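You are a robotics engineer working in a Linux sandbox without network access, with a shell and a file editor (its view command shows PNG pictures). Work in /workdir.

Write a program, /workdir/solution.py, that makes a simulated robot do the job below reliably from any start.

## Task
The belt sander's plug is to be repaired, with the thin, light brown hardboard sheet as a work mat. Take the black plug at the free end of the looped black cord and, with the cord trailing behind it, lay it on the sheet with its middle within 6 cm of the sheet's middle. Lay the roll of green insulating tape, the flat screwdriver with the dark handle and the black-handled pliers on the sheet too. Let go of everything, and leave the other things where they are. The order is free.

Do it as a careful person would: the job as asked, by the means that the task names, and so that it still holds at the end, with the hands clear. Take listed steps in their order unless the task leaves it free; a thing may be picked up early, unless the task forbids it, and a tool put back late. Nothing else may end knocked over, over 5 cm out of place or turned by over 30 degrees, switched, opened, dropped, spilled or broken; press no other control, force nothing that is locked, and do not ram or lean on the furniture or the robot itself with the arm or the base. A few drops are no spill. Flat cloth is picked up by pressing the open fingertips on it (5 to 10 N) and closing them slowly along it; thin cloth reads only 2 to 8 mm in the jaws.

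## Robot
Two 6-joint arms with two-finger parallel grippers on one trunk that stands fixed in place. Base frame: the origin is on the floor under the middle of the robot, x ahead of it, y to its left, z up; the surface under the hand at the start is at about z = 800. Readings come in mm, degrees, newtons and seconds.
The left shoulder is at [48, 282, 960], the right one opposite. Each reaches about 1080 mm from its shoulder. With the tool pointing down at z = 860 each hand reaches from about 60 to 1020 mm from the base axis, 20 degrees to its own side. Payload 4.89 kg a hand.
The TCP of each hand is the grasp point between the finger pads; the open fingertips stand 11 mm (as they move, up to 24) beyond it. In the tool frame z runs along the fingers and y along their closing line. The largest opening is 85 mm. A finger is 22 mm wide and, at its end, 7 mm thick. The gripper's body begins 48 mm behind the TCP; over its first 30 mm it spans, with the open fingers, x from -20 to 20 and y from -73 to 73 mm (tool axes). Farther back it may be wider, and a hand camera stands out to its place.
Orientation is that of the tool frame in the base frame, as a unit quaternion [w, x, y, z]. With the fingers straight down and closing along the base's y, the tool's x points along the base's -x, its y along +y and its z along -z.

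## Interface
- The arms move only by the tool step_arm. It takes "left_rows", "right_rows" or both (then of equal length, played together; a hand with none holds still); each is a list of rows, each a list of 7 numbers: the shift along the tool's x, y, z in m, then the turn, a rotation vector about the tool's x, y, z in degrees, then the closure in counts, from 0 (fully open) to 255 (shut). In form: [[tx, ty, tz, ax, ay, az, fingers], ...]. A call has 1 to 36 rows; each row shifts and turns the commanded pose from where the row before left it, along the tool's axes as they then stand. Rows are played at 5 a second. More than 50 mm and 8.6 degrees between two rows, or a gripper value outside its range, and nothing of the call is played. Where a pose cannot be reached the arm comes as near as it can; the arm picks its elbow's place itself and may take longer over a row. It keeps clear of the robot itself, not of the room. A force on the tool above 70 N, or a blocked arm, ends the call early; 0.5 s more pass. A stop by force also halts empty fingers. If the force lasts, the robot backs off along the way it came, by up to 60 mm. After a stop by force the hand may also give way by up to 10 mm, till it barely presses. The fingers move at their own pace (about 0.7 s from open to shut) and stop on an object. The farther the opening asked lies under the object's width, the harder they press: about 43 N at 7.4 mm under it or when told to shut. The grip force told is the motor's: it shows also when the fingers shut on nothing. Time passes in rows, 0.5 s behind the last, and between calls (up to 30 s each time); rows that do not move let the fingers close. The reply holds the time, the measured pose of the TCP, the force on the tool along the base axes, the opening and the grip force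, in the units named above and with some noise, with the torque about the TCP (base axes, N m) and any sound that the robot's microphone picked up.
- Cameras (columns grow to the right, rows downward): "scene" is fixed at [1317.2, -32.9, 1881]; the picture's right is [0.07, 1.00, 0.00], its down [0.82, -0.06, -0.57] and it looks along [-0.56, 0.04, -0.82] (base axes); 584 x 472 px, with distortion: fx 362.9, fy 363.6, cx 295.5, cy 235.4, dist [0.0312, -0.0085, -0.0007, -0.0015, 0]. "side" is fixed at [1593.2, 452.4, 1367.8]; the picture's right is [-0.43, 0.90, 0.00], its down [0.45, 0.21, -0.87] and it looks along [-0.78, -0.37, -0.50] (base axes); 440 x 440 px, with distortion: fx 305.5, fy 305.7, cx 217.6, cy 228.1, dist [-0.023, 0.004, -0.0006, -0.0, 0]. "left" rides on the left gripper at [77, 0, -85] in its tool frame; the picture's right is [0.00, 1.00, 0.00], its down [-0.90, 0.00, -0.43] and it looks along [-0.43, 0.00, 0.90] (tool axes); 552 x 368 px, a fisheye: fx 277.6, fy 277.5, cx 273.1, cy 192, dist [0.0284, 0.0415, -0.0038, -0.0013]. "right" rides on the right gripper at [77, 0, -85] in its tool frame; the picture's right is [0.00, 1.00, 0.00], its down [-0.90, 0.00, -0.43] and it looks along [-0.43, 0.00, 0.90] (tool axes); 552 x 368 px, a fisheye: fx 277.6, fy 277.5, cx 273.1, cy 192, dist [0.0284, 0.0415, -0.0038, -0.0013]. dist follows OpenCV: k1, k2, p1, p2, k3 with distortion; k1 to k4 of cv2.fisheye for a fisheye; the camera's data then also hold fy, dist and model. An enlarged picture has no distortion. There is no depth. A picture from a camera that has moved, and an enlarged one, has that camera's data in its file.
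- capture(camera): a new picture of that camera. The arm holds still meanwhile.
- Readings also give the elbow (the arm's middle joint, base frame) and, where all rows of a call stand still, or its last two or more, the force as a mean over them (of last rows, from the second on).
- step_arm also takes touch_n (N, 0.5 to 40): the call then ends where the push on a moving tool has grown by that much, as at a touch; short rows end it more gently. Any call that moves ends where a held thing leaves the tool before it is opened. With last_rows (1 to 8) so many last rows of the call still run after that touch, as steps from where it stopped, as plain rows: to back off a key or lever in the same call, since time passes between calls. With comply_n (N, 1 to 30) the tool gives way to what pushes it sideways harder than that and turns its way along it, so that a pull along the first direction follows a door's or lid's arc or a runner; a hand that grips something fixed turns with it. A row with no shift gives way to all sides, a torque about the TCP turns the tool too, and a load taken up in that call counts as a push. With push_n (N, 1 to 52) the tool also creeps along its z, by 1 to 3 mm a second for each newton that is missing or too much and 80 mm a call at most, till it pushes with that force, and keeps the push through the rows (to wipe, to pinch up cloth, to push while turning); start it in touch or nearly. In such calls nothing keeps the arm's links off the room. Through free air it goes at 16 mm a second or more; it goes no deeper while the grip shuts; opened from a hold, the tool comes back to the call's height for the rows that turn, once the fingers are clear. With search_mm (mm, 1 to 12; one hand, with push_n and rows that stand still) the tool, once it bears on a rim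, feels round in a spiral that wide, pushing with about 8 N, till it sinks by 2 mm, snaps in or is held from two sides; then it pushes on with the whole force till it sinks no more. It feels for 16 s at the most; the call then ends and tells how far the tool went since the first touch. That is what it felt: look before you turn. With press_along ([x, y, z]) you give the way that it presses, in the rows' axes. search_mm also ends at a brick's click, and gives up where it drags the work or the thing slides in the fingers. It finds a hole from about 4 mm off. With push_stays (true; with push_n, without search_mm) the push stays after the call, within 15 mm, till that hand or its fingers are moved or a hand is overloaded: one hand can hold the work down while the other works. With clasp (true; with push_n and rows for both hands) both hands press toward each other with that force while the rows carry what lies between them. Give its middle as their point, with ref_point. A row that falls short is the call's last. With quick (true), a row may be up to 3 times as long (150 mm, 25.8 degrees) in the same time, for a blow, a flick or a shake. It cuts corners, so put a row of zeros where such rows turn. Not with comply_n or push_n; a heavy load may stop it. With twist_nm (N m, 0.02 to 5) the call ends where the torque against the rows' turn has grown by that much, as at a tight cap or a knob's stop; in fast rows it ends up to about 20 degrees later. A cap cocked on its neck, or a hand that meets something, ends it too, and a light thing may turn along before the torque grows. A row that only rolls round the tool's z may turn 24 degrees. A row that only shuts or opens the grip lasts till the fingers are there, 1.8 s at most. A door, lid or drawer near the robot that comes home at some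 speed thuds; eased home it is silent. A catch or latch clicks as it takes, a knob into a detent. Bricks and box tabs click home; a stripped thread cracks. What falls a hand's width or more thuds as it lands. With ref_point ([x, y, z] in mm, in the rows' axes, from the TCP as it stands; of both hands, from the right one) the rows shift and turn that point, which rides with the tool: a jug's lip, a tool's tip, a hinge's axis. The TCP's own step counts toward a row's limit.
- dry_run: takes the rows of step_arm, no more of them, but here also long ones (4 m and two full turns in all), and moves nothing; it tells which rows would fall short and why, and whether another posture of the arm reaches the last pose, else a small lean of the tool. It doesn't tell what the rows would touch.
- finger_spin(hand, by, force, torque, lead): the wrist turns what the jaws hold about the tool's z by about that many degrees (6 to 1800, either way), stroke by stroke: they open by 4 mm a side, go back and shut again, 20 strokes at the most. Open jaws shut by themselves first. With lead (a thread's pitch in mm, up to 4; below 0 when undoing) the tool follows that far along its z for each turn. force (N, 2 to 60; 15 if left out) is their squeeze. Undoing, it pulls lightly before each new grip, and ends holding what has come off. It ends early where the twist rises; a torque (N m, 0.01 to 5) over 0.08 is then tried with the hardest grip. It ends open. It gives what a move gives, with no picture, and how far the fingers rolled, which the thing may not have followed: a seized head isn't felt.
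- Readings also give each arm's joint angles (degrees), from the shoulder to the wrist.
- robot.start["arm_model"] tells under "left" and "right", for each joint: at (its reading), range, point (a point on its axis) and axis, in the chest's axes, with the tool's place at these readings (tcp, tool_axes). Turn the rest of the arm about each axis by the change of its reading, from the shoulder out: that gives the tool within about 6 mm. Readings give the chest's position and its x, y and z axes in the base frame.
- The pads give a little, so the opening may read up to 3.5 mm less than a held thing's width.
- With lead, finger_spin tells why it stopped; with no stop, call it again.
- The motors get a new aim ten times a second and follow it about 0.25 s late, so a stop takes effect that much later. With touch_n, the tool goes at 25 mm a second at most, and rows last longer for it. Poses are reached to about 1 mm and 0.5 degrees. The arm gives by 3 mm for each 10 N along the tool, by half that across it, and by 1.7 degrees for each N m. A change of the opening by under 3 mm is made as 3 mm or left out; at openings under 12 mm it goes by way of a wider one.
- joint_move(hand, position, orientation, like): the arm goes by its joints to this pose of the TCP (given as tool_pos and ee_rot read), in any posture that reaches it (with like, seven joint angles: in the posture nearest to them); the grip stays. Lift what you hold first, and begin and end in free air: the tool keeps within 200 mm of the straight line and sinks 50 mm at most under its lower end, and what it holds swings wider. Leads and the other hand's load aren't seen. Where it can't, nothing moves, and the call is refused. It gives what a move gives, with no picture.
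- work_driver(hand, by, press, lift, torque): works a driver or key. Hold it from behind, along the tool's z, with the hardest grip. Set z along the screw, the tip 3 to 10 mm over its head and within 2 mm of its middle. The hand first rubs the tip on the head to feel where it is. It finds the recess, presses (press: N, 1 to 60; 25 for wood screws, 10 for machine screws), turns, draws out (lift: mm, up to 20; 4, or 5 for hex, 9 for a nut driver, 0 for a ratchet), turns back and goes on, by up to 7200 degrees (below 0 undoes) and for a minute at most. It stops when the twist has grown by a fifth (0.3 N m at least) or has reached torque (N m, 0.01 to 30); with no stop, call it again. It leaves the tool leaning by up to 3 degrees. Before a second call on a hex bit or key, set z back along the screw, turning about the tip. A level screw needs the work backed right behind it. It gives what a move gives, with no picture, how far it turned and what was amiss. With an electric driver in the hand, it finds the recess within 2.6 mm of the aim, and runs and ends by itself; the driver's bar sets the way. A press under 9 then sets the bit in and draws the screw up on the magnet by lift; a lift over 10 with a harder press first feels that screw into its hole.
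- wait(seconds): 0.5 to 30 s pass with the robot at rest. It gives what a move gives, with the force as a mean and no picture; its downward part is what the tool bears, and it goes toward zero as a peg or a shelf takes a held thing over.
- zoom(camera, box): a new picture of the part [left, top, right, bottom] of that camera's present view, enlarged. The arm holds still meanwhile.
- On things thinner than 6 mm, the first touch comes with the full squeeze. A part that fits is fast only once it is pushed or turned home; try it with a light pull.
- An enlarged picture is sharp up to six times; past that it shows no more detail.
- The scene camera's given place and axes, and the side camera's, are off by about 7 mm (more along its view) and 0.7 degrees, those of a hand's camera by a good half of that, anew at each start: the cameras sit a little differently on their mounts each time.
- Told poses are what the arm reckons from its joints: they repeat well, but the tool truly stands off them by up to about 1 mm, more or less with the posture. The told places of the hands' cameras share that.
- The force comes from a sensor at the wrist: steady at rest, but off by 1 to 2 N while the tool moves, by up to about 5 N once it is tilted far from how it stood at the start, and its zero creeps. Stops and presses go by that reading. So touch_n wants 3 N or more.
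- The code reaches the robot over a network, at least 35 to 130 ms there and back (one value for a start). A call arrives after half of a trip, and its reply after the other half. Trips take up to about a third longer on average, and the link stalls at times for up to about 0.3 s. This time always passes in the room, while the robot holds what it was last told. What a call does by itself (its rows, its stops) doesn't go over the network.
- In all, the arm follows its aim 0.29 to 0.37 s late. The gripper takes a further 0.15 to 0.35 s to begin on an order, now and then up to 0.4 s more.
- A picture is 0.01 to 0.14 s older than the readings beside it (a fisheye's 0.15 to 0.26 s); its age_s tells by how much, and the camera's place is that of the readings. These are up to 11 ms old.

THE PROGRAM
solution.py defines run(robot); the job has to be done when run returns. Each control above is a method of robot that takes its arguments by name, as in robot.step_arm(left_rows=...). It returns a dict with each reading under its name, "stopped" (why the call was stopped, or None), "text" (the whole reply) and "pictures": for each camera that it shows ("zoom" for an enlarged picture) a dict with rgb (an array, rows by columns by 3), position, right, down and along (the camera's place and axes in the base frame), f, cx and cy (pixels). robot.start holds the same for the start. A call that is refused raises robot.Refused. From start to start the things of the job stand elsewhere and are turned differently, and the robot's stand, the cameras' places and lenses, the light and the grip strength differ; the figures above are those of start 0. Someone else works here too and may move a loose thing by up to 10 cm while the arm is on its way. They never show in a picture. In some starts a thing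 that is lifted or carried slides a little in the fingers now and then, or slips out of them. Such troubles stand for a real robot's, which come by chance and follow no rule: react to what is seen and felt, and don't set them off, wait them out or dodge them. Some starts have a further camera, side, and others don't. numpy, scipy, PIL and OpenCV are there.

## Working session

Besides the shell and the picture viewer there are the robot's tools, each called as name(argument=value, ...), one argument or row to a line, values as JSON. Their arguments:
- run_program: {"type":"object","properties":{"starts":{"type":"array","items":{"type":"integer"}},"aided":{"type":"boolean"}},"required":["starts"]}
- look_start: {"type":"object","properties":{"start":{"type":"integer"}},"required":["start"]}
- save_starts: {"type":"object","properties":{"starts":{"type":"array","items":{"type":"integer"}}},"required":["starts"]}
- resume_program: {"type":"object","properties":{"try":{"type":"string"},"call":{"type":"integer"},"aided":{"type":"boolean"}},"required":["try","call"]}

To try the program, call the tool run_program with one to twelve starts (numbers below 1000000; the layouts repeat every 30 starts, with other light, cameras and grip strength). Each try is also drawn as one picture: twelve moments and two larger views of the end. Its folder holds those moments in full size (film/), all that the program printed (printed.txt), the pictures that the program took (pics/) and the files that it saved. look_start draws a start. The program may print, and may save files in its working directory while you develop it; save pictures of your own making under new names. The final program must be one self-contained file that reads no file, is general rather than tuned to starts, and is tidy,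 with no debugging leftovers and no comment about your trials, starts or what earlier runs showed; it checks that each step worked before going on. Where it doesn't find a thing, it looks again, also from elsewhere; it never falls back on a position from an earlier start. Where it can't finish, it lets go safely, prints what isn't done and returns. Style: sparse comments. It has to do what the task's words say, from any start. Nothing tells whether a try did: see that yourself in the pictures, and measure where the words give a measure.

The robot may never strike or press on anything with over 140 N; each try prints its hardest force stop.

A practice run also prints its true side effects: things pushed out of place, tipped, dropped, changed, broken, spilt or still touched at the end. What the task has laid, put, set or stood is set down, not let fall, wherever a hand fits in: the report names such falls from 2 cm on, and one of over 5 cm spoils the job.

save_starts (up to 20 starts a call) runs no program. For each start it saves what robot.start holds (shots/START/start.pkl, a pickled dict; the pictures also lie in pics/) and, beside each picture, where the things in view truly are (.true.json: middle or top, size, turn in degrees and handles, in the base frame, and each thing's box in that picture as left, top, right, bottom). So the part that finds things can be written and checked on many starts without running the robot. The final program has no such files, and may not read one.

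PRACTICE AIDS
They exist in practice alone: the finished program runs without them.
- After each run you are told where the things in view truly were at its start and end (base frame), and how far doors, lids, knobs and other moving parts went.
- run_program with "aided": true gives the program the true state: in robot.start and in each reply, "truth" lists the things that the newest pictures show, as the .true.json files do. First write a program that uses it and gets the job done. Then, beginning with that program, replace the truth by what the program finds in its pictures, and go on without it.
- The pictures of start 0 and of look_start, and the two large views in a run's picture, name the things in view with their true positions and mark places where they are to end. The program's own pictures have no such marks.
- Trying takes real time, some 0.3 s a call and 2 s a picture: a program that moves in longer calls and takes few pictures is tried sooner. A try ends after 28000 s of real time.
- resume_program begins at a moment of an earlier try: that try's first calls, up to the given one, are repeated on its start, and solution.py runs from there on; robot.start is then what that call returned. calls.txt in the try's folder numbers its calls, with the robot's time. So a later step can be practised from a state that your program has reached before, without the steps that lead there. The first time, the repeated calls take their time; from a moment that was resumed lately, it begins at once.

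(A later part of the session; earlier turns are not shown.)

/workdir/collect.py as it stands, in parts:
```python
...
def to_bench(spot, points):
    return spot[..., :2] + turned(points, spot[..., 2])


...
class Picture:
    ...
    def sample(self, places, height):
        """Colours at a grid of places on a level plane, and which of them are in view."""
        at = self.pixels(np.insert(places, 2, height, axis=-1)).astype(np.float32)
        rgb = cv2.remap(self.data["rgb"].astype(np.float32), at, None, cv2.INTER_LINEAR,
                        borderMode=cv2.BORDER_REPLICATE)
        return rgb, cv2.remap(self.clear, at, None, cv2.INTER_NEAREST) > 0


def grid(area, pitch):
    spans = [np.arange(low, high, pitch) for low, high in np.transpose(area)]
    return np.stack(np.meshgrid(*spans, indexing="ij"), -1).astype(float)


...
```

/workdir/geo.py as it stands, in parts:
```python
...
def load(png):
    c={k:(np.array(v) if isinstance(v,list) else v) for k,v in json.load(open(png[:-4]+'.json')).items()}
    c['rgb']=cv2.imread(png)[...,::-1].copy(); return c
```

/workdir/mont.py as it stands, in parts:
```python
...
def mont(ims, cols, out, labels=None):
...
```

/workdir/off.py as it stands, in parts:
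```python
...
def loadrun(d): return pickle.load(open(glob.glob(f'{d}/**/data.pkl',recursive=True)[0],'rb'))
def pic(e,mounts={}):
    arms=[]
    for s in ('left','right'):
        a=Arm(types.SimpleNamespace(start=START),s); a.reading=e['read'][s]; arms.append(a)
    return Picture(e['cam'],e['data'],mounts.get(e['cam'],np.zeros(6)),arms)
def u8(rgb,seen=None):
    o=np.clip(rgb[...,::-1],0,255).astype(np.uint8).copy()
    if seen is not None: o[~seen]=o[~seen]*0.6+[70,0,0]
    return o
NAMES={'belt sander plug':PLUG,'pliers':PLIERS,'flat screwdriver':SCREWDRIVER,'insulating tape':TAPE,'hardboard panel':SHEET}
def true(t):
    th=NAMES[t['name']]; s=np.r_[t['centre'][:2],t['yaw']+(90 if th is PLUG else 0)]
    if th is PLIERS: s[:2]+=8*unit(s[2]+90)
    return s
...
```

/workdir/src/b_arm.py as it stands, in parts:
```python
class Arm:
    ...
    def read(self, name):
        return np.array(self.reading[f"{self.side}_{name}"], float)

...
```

View /workdir/my/a.png

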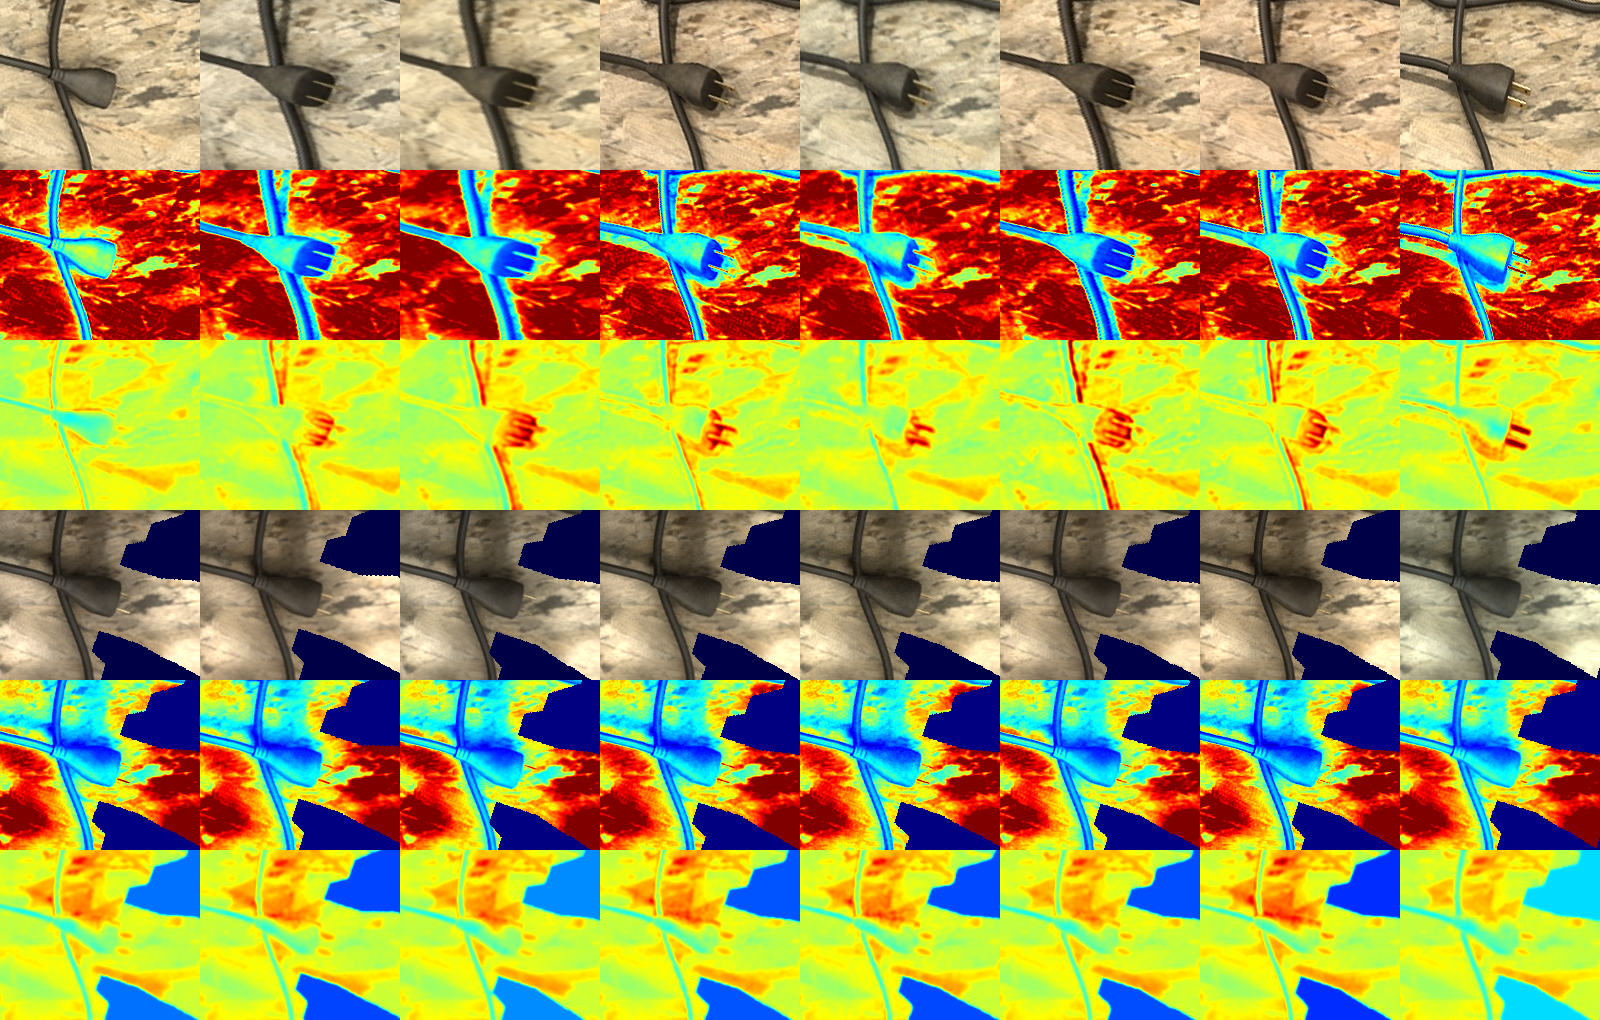

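View /workdir/my/b.png

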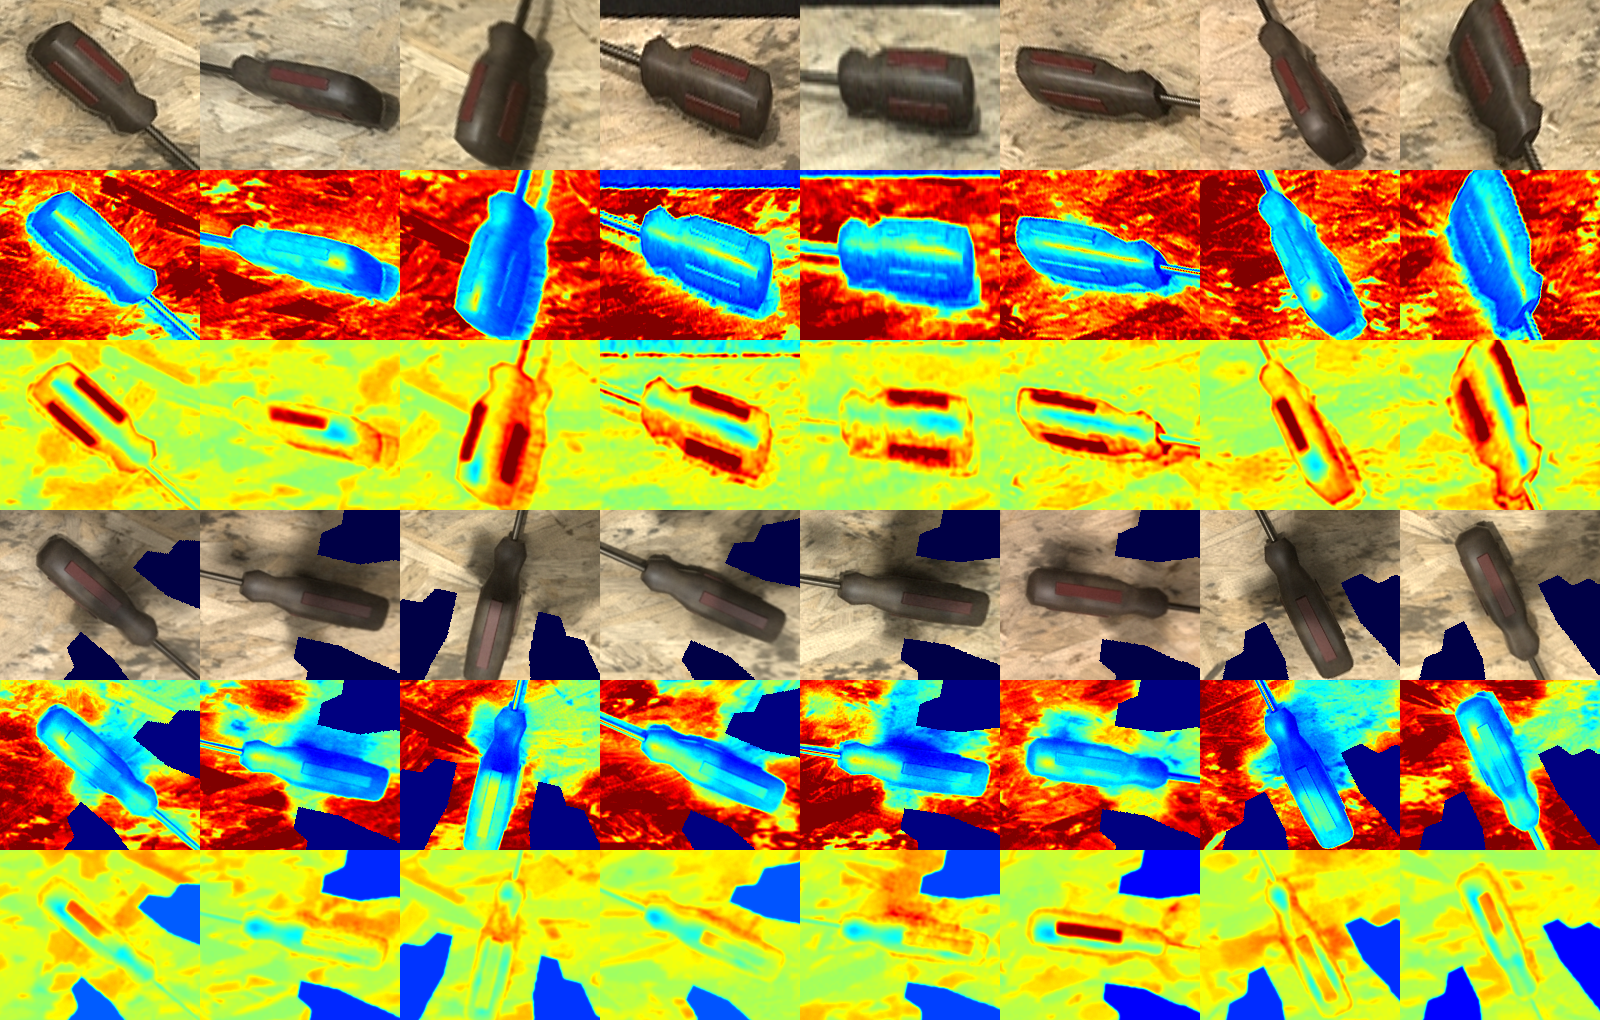

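```bash
cd /workdir && ls && cat src/a_head.py src/b_arm.py
```

```text
bagm.py
base.py
collect.py
geo.py
mont.py
my
off.py
pics
runs
shots
solution.py
src
start0
t.py
"""Lay the sander's plug, the tape, the screwdriver and the pliers on the hardboard sheet.

Lengths are in mm and angles in degrees, in the base frame. A spot is (x, y, heading) on the bench.
A pose is (x, y, z, yaw, lean_x, lean_y) of the TCP; the lean tips the fingers from straight down.
"""
from dataclasses import dataclass
from itertools import combinations, product

import cv2
import numpy as np
from scipy import ndimage
from scipy.optimize import least_squares
from scipy.spatial.transform import Rotation

NOMINAL_BENCH = 800.0
WORK_AREA = np.array([[180.0, -900.0], [1180.0, 900.0]])
OPEN = 85.0
FINGER_WIDTH, FINGER_THICKNESS = 22.0, 7.0


class Setback(Exception):
    """A step did not work; the job may go on with a new look."""


def unit(angle):
    return np.stack([np.cos(np.radians(angle)), np.sin(np.radians(angle))], -1)


def bearing(vector):
    return np.degrees(np.arctan2(vector[..., 1], vector[..., 0]))


def wrap(angle, period=360):
    return (angle + period / 2) % period - period / 2


def length(vector):
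    return np.linalg.norm(vector, axis=-1)


def turned(points, angle):
    points = np.asarray(points, float)
    return points[..., :1] * unit(angle) + points[..., 1:] * unit(angle + 90)


def to_bench(spot, points):
    return spot[..., :2] + turned(points, spot[..., 2])


def from_bench(spot, points):
    return turned(points - spot[:2], -spot[2])


def rotation(pose):
    none = np.zeros_like(pose[..., 3])
    lean = Rotation.from_rotvec(np.stack([pose[..., 5], -pose[..., 4], none], -1), degrees=True)
    yaw = Rotation.from_rotvec(np.stack([none, none, pose[..., 3]], -1), degrees=True)
    return lean * yaw * Rotation.from_quat([0, 1, 0, 0])


def tip_depth(gap):
    """How far the fingertips stand beyond the TCP; they swing on an arc."""
    return np.sqrt(57.0 ** 2 - (gap / 2 - 5) ** 2) - 32.5


class Arm:
    def __init__(self, robot, side):
        self.robot, self.side, self.reading = robot, side, robot.start
        self.opening = self.gap
        model = robot.start["arm_model"][side]
        point, axis = np.array(model["point"]), np.array(model["axis"])
        self.base = point[0] + robot.start["chest position"]
        self.span = length(np.cross(point[[3, 4]] - point[[1, 3]], axis[1])).sum()
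        self.offset = (point[5] - point[0]) @ axis[1]
        self.wrist_length = abs((point[6] - point[5]) @ axis[5])
        self.hand_length = abs((model["tcp"] - point[5]) @ axis[6])
        self.outward = np.sign(self.base[1])

    def read(self, name):
        return np.array(self.reading[f"{self.side}_{name}"], float)

    @property
    def gap(self):
        return float(self.read("finger_gap"))

    @property
    def pose(self):
        measured = Rotation.from_quat(np.roll(self.read("ee_rot"), -1))
        along = measured.apply([0, 0, 1])
        lean = unit(bearing(along)) * np.degrees(np.arctan2(length(along[:2]), -along[2]))
        pose = np.r_[self.read("tool_pos"), 0, lean]
        yaw = -(rotation(pose).inv() * measured).as_rotvec(degrees=True)[2]
        pan = self.joints(pose)[0]
        pose[3] = pan + wrap(yaw - pan)
        return pose

    def joints(self, pose):
        """Shoulder pan, and the joints' places from the hand back to the forearm's end."""
        along = rotation(pose).apply([0, 0, 1])
        hand = pose[..., :3] - self.hand_length * along
        out = (hand - self.base)[..., :2]
        pan = bearing(out) - np.degrees(np.arcsin(np.clip(self.offset / length(out), -1, 1)))
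        across = np.insert(unit(pan + 90), 2, 0, axis=-1)
        link = np.cross(along, across)
        wrist = hand - self.wrist_length * link / length(link)[..., None]
        return pan, hand, wrist, wrist - self.offset * across

    def reaches(self, pose):
        pan, _, _, forearm = self.joints(pose)
        stretch = length(forearm - self.base)
        return (stretch < self.span - 8) & (stretch > 150) & (abs(pose[..., 3] - pan) < 160)

    def leaned(self, pose):
        """The pose, leaned outward just enough for the arm to get there."""
        out = unit(bearing(pose[:2] - self.base[:2]))
        options = pose + np.arange(66)[:, None] * np.r_[0, 0, 0, 0, out]
        fits = self.reaches(options)
        if not fits.any():
            raise Setback("out of the arm's reach")
        return options[fits.argmax()]

    def play(self, steps, **options):
        closure = float(np.clip(255 * (1 - self.opening / OPEN), 0, 255))
        rows = [[*map(float, step), closure] for step in steps]
        for first in range(0, len(rows), 36):
            try:
                self.reading = self.robot.step_arm(**{f"{self.side}_rows": rows[first:first + 36]}, **options)
            except self.robot.Refused as refusal:
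                raise Setback(f"a move was refused: {refusal}") from refusal
            if self.reading["stopped"]:
                return self.reading["stopped"]
        return None

    def steps(self, poses, stride):
        path = [self.pose]
        for pose in poses:
            change = pose - path[-1]
            count = int(max(length(change[:3]) / stride, length(change[3:]) / 8)) + 1
            path.extend(np.linspace(path[-1], pose, count + 1)[1:])
        path = np.array(path)
        back = rotation(path[:-1]).inv()
        shifts = back.apply(np.diff(path[:, :3], axis=0)) / 1000
        return np.c_[shifts, (back * rotation(path[1:])).as_rotvec(degrees=True)]

    def move(self, *poses, stride=45):
        stopped = self.play(np.r_[self.steps(poses, stride), np.zeros((2, 6))])
        if stopped or length(self.pose[:3] - poses[-1][:3]) > 8:
            raise Setback(f"the {self.side} hand did not arrive: {stopped or 'it fell short'}")

    def feel(self, pose, force, stride=5):
        """Move slowly toward the pose; true if something ended the move early."""
        return bool(self.play(self.steps([pose], stride), touch_n=force))

    def grip(self, opening):
        self.opening = opening
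        self.play(np.zeros((2, 6)))

    def rise(self, height):
        pose = self.pose
        if pose[2] < height - 2:
            self.move(self.leaned(np.r_[pose[:2], height, pose[3:]]), stride=25)

    def park(self, height):
        pose = np.array([400, 520 * self.outward, height + 180, 0, 0, 0])
        if length(self.pose - pose) > 10:
            self.rise(height)
            self.opening = OPEN
            self.move(pose)

    def finger_boxes(self):
        inner, tip = self.gap / 2, tip_depth(self.gap)
        boxes = [((-21, 21), (-45, 45), (-60, -48))]
        for sign in (1, -1):
            boxes.append(((-13, 13), sign * np.array([inner - 2, inner + 11]), (tip - 40, tip + 2)))
            boxes.append(((-16, 16), sign * np.array([inner - 2, inner + 18]), (tip - 50, tip - 18)))
            boxes.append(((-20, 20), sign * np.array([inner - 4, inner + 42]), (-60, tip - 40)))
        pose = self.pose
        return [pose[:3] + rotation(pose).apply(list(product(*box))) for box in boxes]

    def link_points(self):
        pose = self.pose
        palm = pose[:3] + rotation(pose).apply([0, 0, -45])
        chain = [palm, *self.joints(pose)[1:], self.read("elbow"), self.base]
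        return np.concatenate([np.linspace(a, b, 8) for a, b in zip(chain, chain[1:])])
```

```bash
cd /workdir && cat src/c_cam.py src/d_shapes.py
```

```text
class Picture:
    """A picture with its camera's place, corrected by how that camera sits on its mount."""

    def __init__(self, camera, data, mount, arms):
        self.camera, self.data = camera, data
        axes = np.array([data["right"], data["down"], data["along"]], float).T
        self.position = np.array(data["position"]) + axes @ mount[:3]
        self.axes = axes @ Rotation.from_rotvec(mount[3:], degrees=True).as_matrix()
        self.clear = np.ones(data["rgb"].shape[:2], np.uint8)
        for arm in arms:
            if arm.side == camera:
                for box in arm.finger_boxes():
                    cv2.fillConvexPoly(self.clear, cv2.convexHull(self.pixels(box).astype(np.int32)), 0)
            elif camera not in ("left", "right"):
                for point in arm.link_points():
                    radius = 80 * data["f"] / max((point - self.position) @ self.axes[:, 2], 100)
                    cv2.circle(self.clear, self.pixels(point).astype(int).tolist(), int(radius), 0, -1)

    def pixels(self, points):
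        x, y, z = np.moveaxis((points - self.position) @ self.axes, -1, 0)
        data, k = self.data, self.data.get("dist", np.zeros(5))
        if data.get("model") == "fisheye":
            radius = np.hypot(x, y) + 1e-9
            angle = np.arctan2(radius, z)
            scale = angle * np.polyval([*k[::-1], 1], angle ** 2) / radius
            u, v = x * scale, y * scale
        else:
            x, y = x / np.maximum(z, 50), y / np.maximum(z, 50)
            square = np.minimum(x * x + y * y, 3)
            scale = np.polyval([k[4], k[1], k[0], 1], square)
            u = x * scale + 2 * k[2] * x * y + k[3] * (square + 2 * x * x)
            v = y * scale + 2 * k[3] * x * y + k[2] * (square + 2 * y * y)
        return np.stack([data["cx"] + data["f"] * u, data["cy"] + data.get("fy", data["f"]) * v], -1)

    def sample(self, places, height):
        """Colours at a grid of places on a level plane, and which of them are in view."""
        at = self.pixels(np.insert(places, 2, height, axis=-1)).astype(np.float32)
        rgb = cv2.remap(self.data["rgb"].astype(np.float32), at, None, cv2.INTER_LINEAR,
                        borderMode=cv2.BORDER_REPLICATE)
        return rgb, cv2.remap(self.clear, at, None, cv2.INTER_NEAREST) > 0


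def grid(area, pitch):
    spans = [np.arange(low, high, pitch) for low, high in np.transpose(area)]
    return np.stack(np.meshgrid(*spans, indexing="ij"), -1).astype(float)


def around(place, radius):
    return np.array([place[:2] - radius, place[:2] + radius])


def blur(image, sigma):
    return cv2.GaussianBlur(image.astype(np.float32), (0, 0), sigma)


def grain_matches(first, second, pitch=1.5, half=16, slack=30):
    """Where two pictures put the same patches of the bench's grain."""
    places = grid(WORK_AREA, pitch)
    grains, shared = [], True
    for picture in (first, second):
        rgb, seen = picture.sample(places, NOMINAL_BENCH)
        light = np.log(rgb.mean(-1) + 30)
        grains.append(np.clip(blur(light, 0.8) - blur(light, 5), -0.15, 0.15) * seen)
        shared = shared & seen & (light > np.percentile(light[seen], 80) - 0.8)
    reach = half + slack
    shared = ndimage.minimum_filter(shared, 2 * half + 1)[reach:-reach:20, reach:-reach:20]
    pairs = []
    for row, column in np.argwhere(shared) * 20 + reach:
        patch, window = (grain[row - size:row + size + 1, column - size:column + size + 1]
                         for grain, size in zip(grains, (half, reach)))
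        fit = cv2.matchTemplate(window, patch, cv2.TM_CCOEFF_NORMED)
        if fit.max() > 0.6:
            peak = np.array(ndimage.center_of_mass(np.maximum(fit - 0.8 * fit.max(), 0)))
            pairs.append([places[row, column], places[row, column] + (peak - slack) * pitch])
    return np.reshape(pairs, (-1, 2, 2))


def fit_mounts(pictures):
    """The cameras' mounting errors and the bench's height that make the pictures agree."""
    cameras = sorted({picture.camera for picture in pictures})
    links = [(a, b, grain_matches(a, b)) for a, b in combinations(pictures, 2)
             if length(a.position - b.position) > 10]
    if sum(len(pairs) for _, _, pairs in links) < 30:
        raise Setback("the pictures share too little of the bench")
    spread = np.r_[np.tile([5, 5, 5, 0.5, 0.5, 0.5], len(cameras)), 30]

    def landing(picture, places, guess):
        mount = guess[6 * cameras.index(picture.camera):][:6]
        rays = np.insert(places, 2, NOMINAL_BENCH, axis=-1) - picture.position
        rays = rays @ Rotation.from_rotvec(picture.axes @ mount[3:], degrees=True).as_matrix().T
        origin = picture.position + picture.axes @ mount[:3]
        return origin[:2] + rays[:, :2] * (NOMINAL_BENCH + guess[-1] - origin[2]) / rays[:, 2:]

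    def misfit(guess):
        gaps = [landing(a, pairs[:, 0], guess) - landing(b, pairs[:, 1], guess) for a, b, pairs in links]
        return np.r_[np.concatenate(gaps).ravel(), guess / spread]

    guess = np.zeros(len(spread))
    for loss in ("soft_l1", "cauchy"):
        guess = least_squares(misfit, guess, loss=loss, x_scale=spread).x
    return dict(zip(cameras, guess[:-1].reshape(-1, 6))), NOMINAL_BENCH + guess[-1]


CANVAS = grid([[-250, -190], [251, 191]], 1)


def outline(*profile):
    """The area inside a mirror-symmetric outline, given as (place along the axis, half width)."""
    along, half = np.transpose(profile)
    return abs(CANVAS[..., 1]) <= np.interp(CANVAS[..., 0], along, half, left=-1, right=-1)


def border(area, near=3, far=11):
    distance = ndimage.distance_transform_edt(~area)
    return (distance > near) & (distance <= far)


class Part:
    """An area of a thing's top view that shows a cue, or that must lack it."""

    def __init__(self, area, cue, shown=True, weight=1.0):
        pitch = max(1, round(np.sqrt(area.sum() / 700)))
        self.points = CANVAS[area & (CANVAS % pitch == 0).all(-1)]
        self.cue, self.shown, self.weight = cue, shown, weight


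def sheet_parts():
    board = outline((-214, 154), (214, 154))
    return (Part(board, "plain", weight=0.5), Part(border(~board, 0, 24), "plain", weight=0.5),
            Part(border(board, 0, 24), "plain", False))


def plug_parts():
    body = outline((-26, 6), (-15, 7.5), (0, 12.5), (10, 15.5), (22, 15.5), (25, 13))
    cord = outline((-42, 3), (-27, 3))
    rim = border(body | outline((-80, 5), (-27, 5))) & (CANVAS[..., 0] > -35)
    front = CANVAS[..., 0] > 12
    return (Part(body, "dark", weight=1.5), Part(cord, "dark", weight=0.3),
            Part(rim & front, "dark", False, 0.7), Part(rim & ~front, "dark", False, 0.5))


def tape_parts():
    radius = length(CANVAS)
    return Part((radius > 21) & (radius <= 31), "green"), Part(border(radius <= 31, 1), "green", False)


def screwdriver_parts():
    handle = outline((-108, 8), (-100, 14), (-90, 16), (-42, 16), (-25, 12), (-9, 14.5), (0, 9))
    shaft = outline((1, 2.5), (107, 2.5))
    rim, front = border(handle | shaft), CANVAS[..., 0] > 0
    return (Part(handle, "dark"), Part(shaft, "dark", weight=0.3),
            Part(rim & ~front, "dark", False, 0.6), Part(rim & front, "dark", False, 0.6))


def pliers_parts():
    whole = outline((-88, 26), (-50, 28), (10, 24), (16, 20), (33, 13), (70, 12), (87, 6))
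    fork = outline((-88, 14), (-50, 14), (-20, 11), (5, 6), (16, 6), (32, 0))
    head = CANVAS[..., 0] > 15
    return (Part(whole & ~fork & ~head, "dark"), Part(whole & ~fork & head, "grey", weight=0.4),
            Part(border(whole), "dark", False, 0.7), Part(outline((-88, 10), (-25, 7)), "dark", False, 0.4))


@dataclass(frozen=True, eq=False)
class Thing:
    name: str
    parts: tuple
    thickness: float
    symmetry: float = 360
    grip_at: float = 0
    grip_widths: tuple = (0, 0)
    opening: float = OPEN

    @property
    def footprint(self):
        points = np.concatenate([part.points for part in self.parts if part.shown])
        return np.unique(np.round(points / 6), axis=0) * 6


SHEET = Thing("sheet", sheet_parts(), 4, symmetry=180)
PLUG = Thing("plug", plug_parts(), 23, grip_at=15, grip_widths=(18, 35), opening=46)
PLIERS = Thing("pliers", pliers_parts(), 16, grip_at=3, grip_widths=(40, 58), opening=66)
SCREWDRIVER = Thing("screwdriver", screwdriver_parts(), 30, grip_at=-48, grip_widths=(22, 36), opening=52)
TAPE = Thing("tape", tape_parts(), 19, symmetry=1, grip_widths=(55, 66), opening=80)


def ramp(values, low, high):
    return np.clip((values - low) / (high - low), 0, 1).astype(np.float32)


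class TopView:
    """An area of the bench as seen from straight above, pieced together from pictures."""

    def __init__(self, pictures, area, height, pitch):
        self.places, self.pitch = grid(area, pitch), pitch
        self.rgb = np.zeros(self.places.shape[:2] + (3,), np.float32)
        self.seen = np.zeros(self.places.shape[:2], bool)
        for picture in sorted(pictures, key=lambda picture: picture.data["f"]):
            rgb, seen = picture.sample(self.places, height)
            self.rgb[seen] = rgb[seen]
            self.seen |= seen
        self.cues = self.find_cues() if self.seen.any() else {}

    def find_cues(self):
        light = self.rgb.mean(-1) + 4
        red, green, blue = np.moveaxis(np.log(blur(self.rgb, 1.5 / self.pitch) + 8), -1, 0)
        bright = np.percentile(light[self.seen], 85)
        wood = self.seen & (light > 0.75 * bright)

        kernel = cv2.getStructuringElement(cv2.MORPH_ELLIPSE, (int(56 / self.pitch) | 1,) * 2)
        ground = cv2.dilate(blur(light, 2 / self.pitch) * self.seen, kernel)
        ground = cv2.erode(np.where(self.seen, ground, np.float32(300)), kernel)

        grain = blur(abs(blur(np.log(light), 1.5 / self.pitch) - blur(np.log(light), 4 / self.pitch)), 3 / self.pitch)
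        grain /= np.percentile(grain[wood], 80) + 1e-6
        return {"dark": ramp(light / (ground + 1), 0.8, 0.52),
                "grey": ramp(np.median((red - blue)[wood]) - (red - blue), 0.08, 0.24),
                "green": ramp(green - red - np.median((green - red)[wood]), 0.15, 0.35),
                "plain": ramp(grain, 0.6, 0.35) * ramp(light / bright, 0.45, 0.7)}

    def evidence(self, part):
        return (self.cues[part.cue] if part.shown else 1 - self.cues[part.cue]) * self.seen

    @staticmethod
    def agreement(part, evidence, seen):
        return np.clip(evidence / np.maximum(seen, 0.7), 1e-3, 1) ** part.weight

    def read(self, image, places):
        at = ((places - self.places[0, 0]) / self.pitch).astype(np.float32)
        return cv2.remap(image.astype(np.float32), at[..., 1], at[..., 0], cv2.INTER_LINEAR)

    def fit(self, thing, spots):
        """How well the thing fits at each spot, from 0 to 1."""
        score = 1.0
        for part in thing.parts:
            places = to_bench(spots[:, None], part.points)
            score = score * self.agreement(part, *(self.read(image, places).mean(1)
                                                   for image in (self.evidence(part), self.seen)))
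        return score

    def refine(self, thing, spot):
        radius = length(thing.footprint).max()
        moves = np.array(list(product((0, -1, 1), repeat=3))) * [1, 1, np.degrees(1 / radius)]
        for step in (4, 2, 1, 0.5):
            for _ in range(8):
                scores = self.fit(thing, spot + step * moves)
                spot = spot + step * moves[scores.argmax()]
                if scores.argmax() == 0:
                    break
        return scores.max(), spot

    def find(self, thing, count=5):
        """The best fits of the thing as (score, spot), best first."""
        if not self.cues:
            return []
        radius = length(thing.footprint).max()
        skip = max(1, round(max(3, radius / 35) / self.pitch))
        pitch = skip * self.pitch
        seen, *evidence = (blur(image, skip / 3)[::skip, ::skip].copy()
                           for image in (self.seen, *map(self.evidence, thing.parts)))
        half = int((radius + 40) / pitch)
        best, heading = np.zeros((2, *seen.shape))
        for angle in np.arange(0, thing.symmetry, 7.5):
            score = 1.0
            for part, image in zip(thing.parts, evidence):
                kernel = np.zeros((2 * half + 1,) * 2, np.float32)
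                cells = np.round(turned(part.points, angle) / pitch).astype(int) + half
                np.add.at(kernel, tuple(cells.T), 1 / len(cells))
                score = score * self.agreement(part, *(cv2.filter2D(layer, -1, kernel, borderType=cv2.BORDER_CONSTANT)
                                                       for layer in (image, seen)))
            heading[score > best] = angle
            best = np.maximum(best, score)
        places, fits = self.places[::skip, ::skip], []
        for _ in range(count):
            peak = np.unravel_index(best.argmax(), best.shape)
            fits.append(self.refine(thing, np.r_[places[peak], heading[peak]]))
            best[length(places - places[peak]) < 30] = 0
        return sorted(fits, key=lambda fit: -fit[0])
```

```bash
cd /workdir && cat src/collect_tail.py off.py mont.py geo.py; ls runs; ls my | tail -30
```

```text
import pickle
def run(robot):
    arms={s:Arm(robot,s) for s in ('left','right')}; D=[]; T={t['name']:t for t in robot.start['truth']}
    def keep(tag,cam,r,key):
        T.update({t['name']:t for t in r['truth']})
        D.append(dict(tag=tag,cam=cam,data=r['pictures'][key],T=dict(T),keys=list(r),read={s:{k:v for k,v in a.reading.items() if k not in('pictures','truth')} for s,a in arms.items()}))
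    def shot(tag,cam): keep(tag,cam,robot.capture(camera=cam),cam)
    for a in arms.values():
        for yaw,lean,d in ((0,(0,0),250),(80,(10,20),140),(-80,(10,-20),140)):
            p=np.array([560,260*a.outward,800,yaw,*lean],float); p[:3]-=d*rotation(p).apply([0,0,1])
            if a.side=='left': arms['right'].park(920)
            a.move(p); shot('cal',a.side)
        a.park(920)
    P=Picture('scene',robot.start['pictures']['scene'],np.zeros(6),[])
    for x in (180,680):
        for y in (-900,-300,300):
            uv=P.pixels(np.array(list(product((x-20,x+520),(y-20,y+620),(800,)))))
            lo=np.clip(uv.min(0),0,[584,472]); hi=np.clip(uv.max(0),0,[584,472])
            if (hi-lo).min()>20: keep(('tile',x,y),'scene',robot.zoom(camera='scene',box=[int(v) for v in (*lo,*hi)]),'zoom')
    for n,off,op in (('belt sander plug',16,46),('pliers',10,70),('flat screwdriver',-48,55),('insulating tape',0,85)):
        t=T[n]; c=np.array(t['centre']); h=t['yaw']+(90 if 'plug' in n else 0)
        a=arms['left' if c[1]>0 else 'right']
        for o in arms.values():
            if o is not a: o.park(920)
        a.rise(930); a.opening=85
        g=c[:2]+off*unit(h); yaw=wrap(h,180)
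        a.move(a.leaned(np.r_[g,950,yaw,0,0])); shot(('high',n),a.side)
        a.opening=op; a.move(a.leaned(np.r_[g,872,yaw,0,0])); shot(('low',n),a.side)
    pickle.dump(D,open('data.pkl','wb'))
import pickle,types,glob,time,os,sys
from mont import mont
for f in sorted(glob.glob('src/[a-z]_*.py')): exec(compile(open(f).read(),f,'exec'))
np.set_printoptions(precision=1,suppress=True,linewidth=200)
START=pickle.load(open('shots/1/start.pkl','rb'))
def loadrun(d): return pickle.load(open(glob.glob(f'{d}/**/data.pkl',recursive=True)[0],'rb'))
def pic(e,mounts={}):
    arms=[]
    for s in ('left','right'):
        a=Arm(types.SimpleNamespace(start=START),s); a.reading=e['read'][s]; arms.append(a)
    return Picture(e['cam'],e['data'],mounts.get(e['cam'],np.zeros(6)),arms)
def u8(rgb,seen=None):
    o=np.clip(rgb[...,::-1],0,255).astype(np.uint8).copy()
    if seen is not None: o[~seen]=o[~seen]*0.6+[70,0,0]
    return o
NAMES={'belt sander plug':PLUG,'pliers':PLIERS,'flat screwdriver':SCREWDRIVER,'insulating tape':TAPE,'hardboard panel':SHEET}
def true(t):
    th=NAMES[t['name']]; s=np.r_[t['centre'][:2],t['yaw']+(90 if th is PLUG else 0)]
    if th is PLIERS: s[:2]+=8*unit(s[2]+90)
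    return s
def judge(v,t):
    th=NAMES[t['name']]; s=true(t); f=v.find(th,8)
    ok=lambda p: length(p[:2]-s[:2])<20 and abs(wrap(p[2]-s[2],th.symmetry))<30
    g=[x for x in f if ok(x[1])]; b=[x for x in f if not ok(x[1]) and (length(x[1][:2]-s[:2])>50 or abs(wrap(x[1][2]-s[2],th.symmetry))>30)]
    e='%.2f(%+.0f,%+.0f,%+.0f)'%(g[0][0],*from_bench(s,g[0][1][:2]),wrap(g[0][1][2]-s[2],th.symmetry)) if g else 'MISS'
    return '%s %s/%.2f%s'%(th.name[:4],e,b[0][0] if b else 0,' !!' if not ok(f[0][1]) else '')
import cv2, numpy as np, sys
def mont(ims, cols, out, labels=None):
    h=max(i.shape[0] for i in ims); w=max(i.shape[1] for i in ims)
    rows=(len(ims)+cols-1)//cols
    M=np.zeros((rows*h,cols*w,3),np.uint8)
    for k,i in enumerate(ims):
        i=i.copy()
        if i.ndim==2: i=cv2.cvtColor(i,cv2.COLOR_GRAY2BGR)
        if labels: cv2.putText(i,str(labels[k]),(5,18),0,0.6,(0,255,255),2)
        M[(k//cols)*h:(k//cols)*h+i.shape[0],(k%cols)*w:(k%cols)*w+i.shape[1]]=i
    cv2.imwrite(out,M)
if __name__=='__main__':
    out=sys.argv[1]; cols=int(sys.argv[2]); fs=sys.argv[3:]
    mont([cv2.imread(f) for f in fs],cols,out,[f[-28:] for f in fs])
import numpy as np, cv2, json
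def project(c,P):
    d=np.asarray(P,float)-c['position']
    x,y,z=d@c['right'],d@c['down'],d@c['along']
    k=c.get('dist')
    if c.get('model')=='fisheye':
        r=np.hypot(x,y)+1e-9; t=np.arctan2(r,z)
        s=t*(1+k[0]*t**2+k[1]*t**4+k[2]*t**6+k[3]*t**8)/r; u,v=x*s,y*s
    else:
        z=np.maximum(z,1); u,v=x/z,y/z
        if k is not None:
            r=np.minimum(u*u+v*v,3); s=1+k[0]*r+k[1]*r*r+k[4]*r**3
            u,v=u*s+2*k[2]*u*v+k[3]*(r+2*u*u),v*s+k[2]*(r+2*v*v)+2*k[3]*u*v
    return np.stack([c['cx']+c['f']*u,c['cy']+c.get('fy',c['f'])*v],-1)
def ortho(c,x0,x1,y0,y1,z,res=1):
    X,Y=np.meshgrid(np.arange(x0,x1,res),np.arange(y0,y1,res),indexing='ij')
    uv=project(c,np.stack([X,Y,np.full(X.shape,z)],-1)).astype(np.float32)
    return cv2.remap(np.ascontiguousarray(c['rgb'][...,::-1]),uv[...,0],uv[...,1],cv2.INTER_LINEAR)
def load(png):
    c={k:(np.array(v) if isinstance(v,list) else v) for k,v in json.load(open(png[:-4]+'.json')).items()}
    c['rgb']=cv2.imread(png)[...,::-1].copy(); return c
002_start0
003_start16
004_start14
004_start15
004_start16
005_start14
005_start16
005_start2
005_start7
006_start16
007_start16
008_start1
008_start11
008_start35
009_start1
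010_start1
010_start11
010_start30
010_start35
010_start39
010_start44
010_start45
010_start47
a.png
b.png
sc0.png
sc12.png
sc18.png
sc6.png
```

View /workdir/start0/pics/000_scene.png

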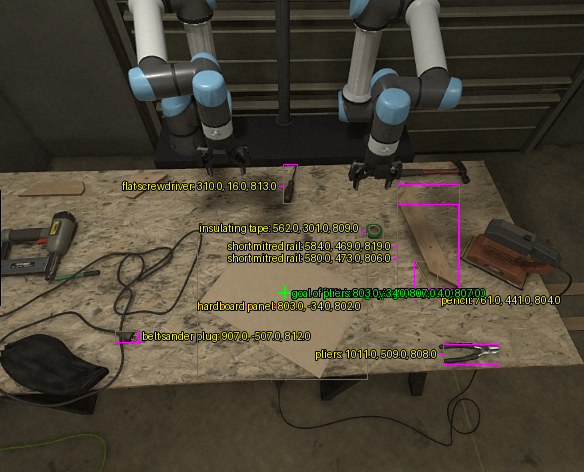

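```bash
cd /workdir && cat > t.py <<'E'
exec(open('off.py').read())
ims=[];lab=[]
for d in sorted(glob.glob('runs/010_*')):
    D=loadrun(d); m,z=pickle.load(open(d+'/cal.pkl','rb'))
    for e in D:
        if e['tag']==('high','belt sander plug'):
            ims.append(u8(e['data']['rgb'])); lab.append(d[-7:])
mont(ims,3,'my/a.png',lab)
E
python3 t.py
```

```text
(no output)
```

View /workdir/my/a.png

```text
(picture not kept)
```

```bash
cd /workdir && cat > t.py <<'E'
exec(open('off.py').read())
name=sys.argv[1]; R=int(sys.argv[2]); pitch=float(sys.argv[3])
ims=[];lab=[]
rows={'tile':[], 'high':[], 'low':[]}
for d in sorted(glob.glob('runs/010_*')):
    D=loadrun(d); m,z=pickle.load(open(d+'/cal.pkl','rb'))
    tiles=[e for e in D if e['tag'][0]=='tile']
    for kind in rows:
        es=tiles if kind=='tile' else [e for e in D if e['tag']==(kind,name)]
        s=true(es[-1]['T'][name]); th=NAMES[name]
        pl=to_bench(s,grid([[-R,-R*0.6],[R,R*0.6]],pitch))
        rgb=np.zeros(pl.shape[:2]+(3,),np.float32)
        for e in sorted(es,key=lambda e:e['data']['f']):
            r,seen=pic(e,m).sample(pl,z+th.thickness/2); rgb[seen]=r[seen]
        rows[kind].append(u8(rgb*1.5))
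mont(sum(rows.values(),[]),8,sys.argv[4])
E
python3 t.py "belt sander plug" 80 0.5 my/a.png; python3 t.py "flat screwdriver" 140 0.85 my/b.png
```

```text
(no output)
```

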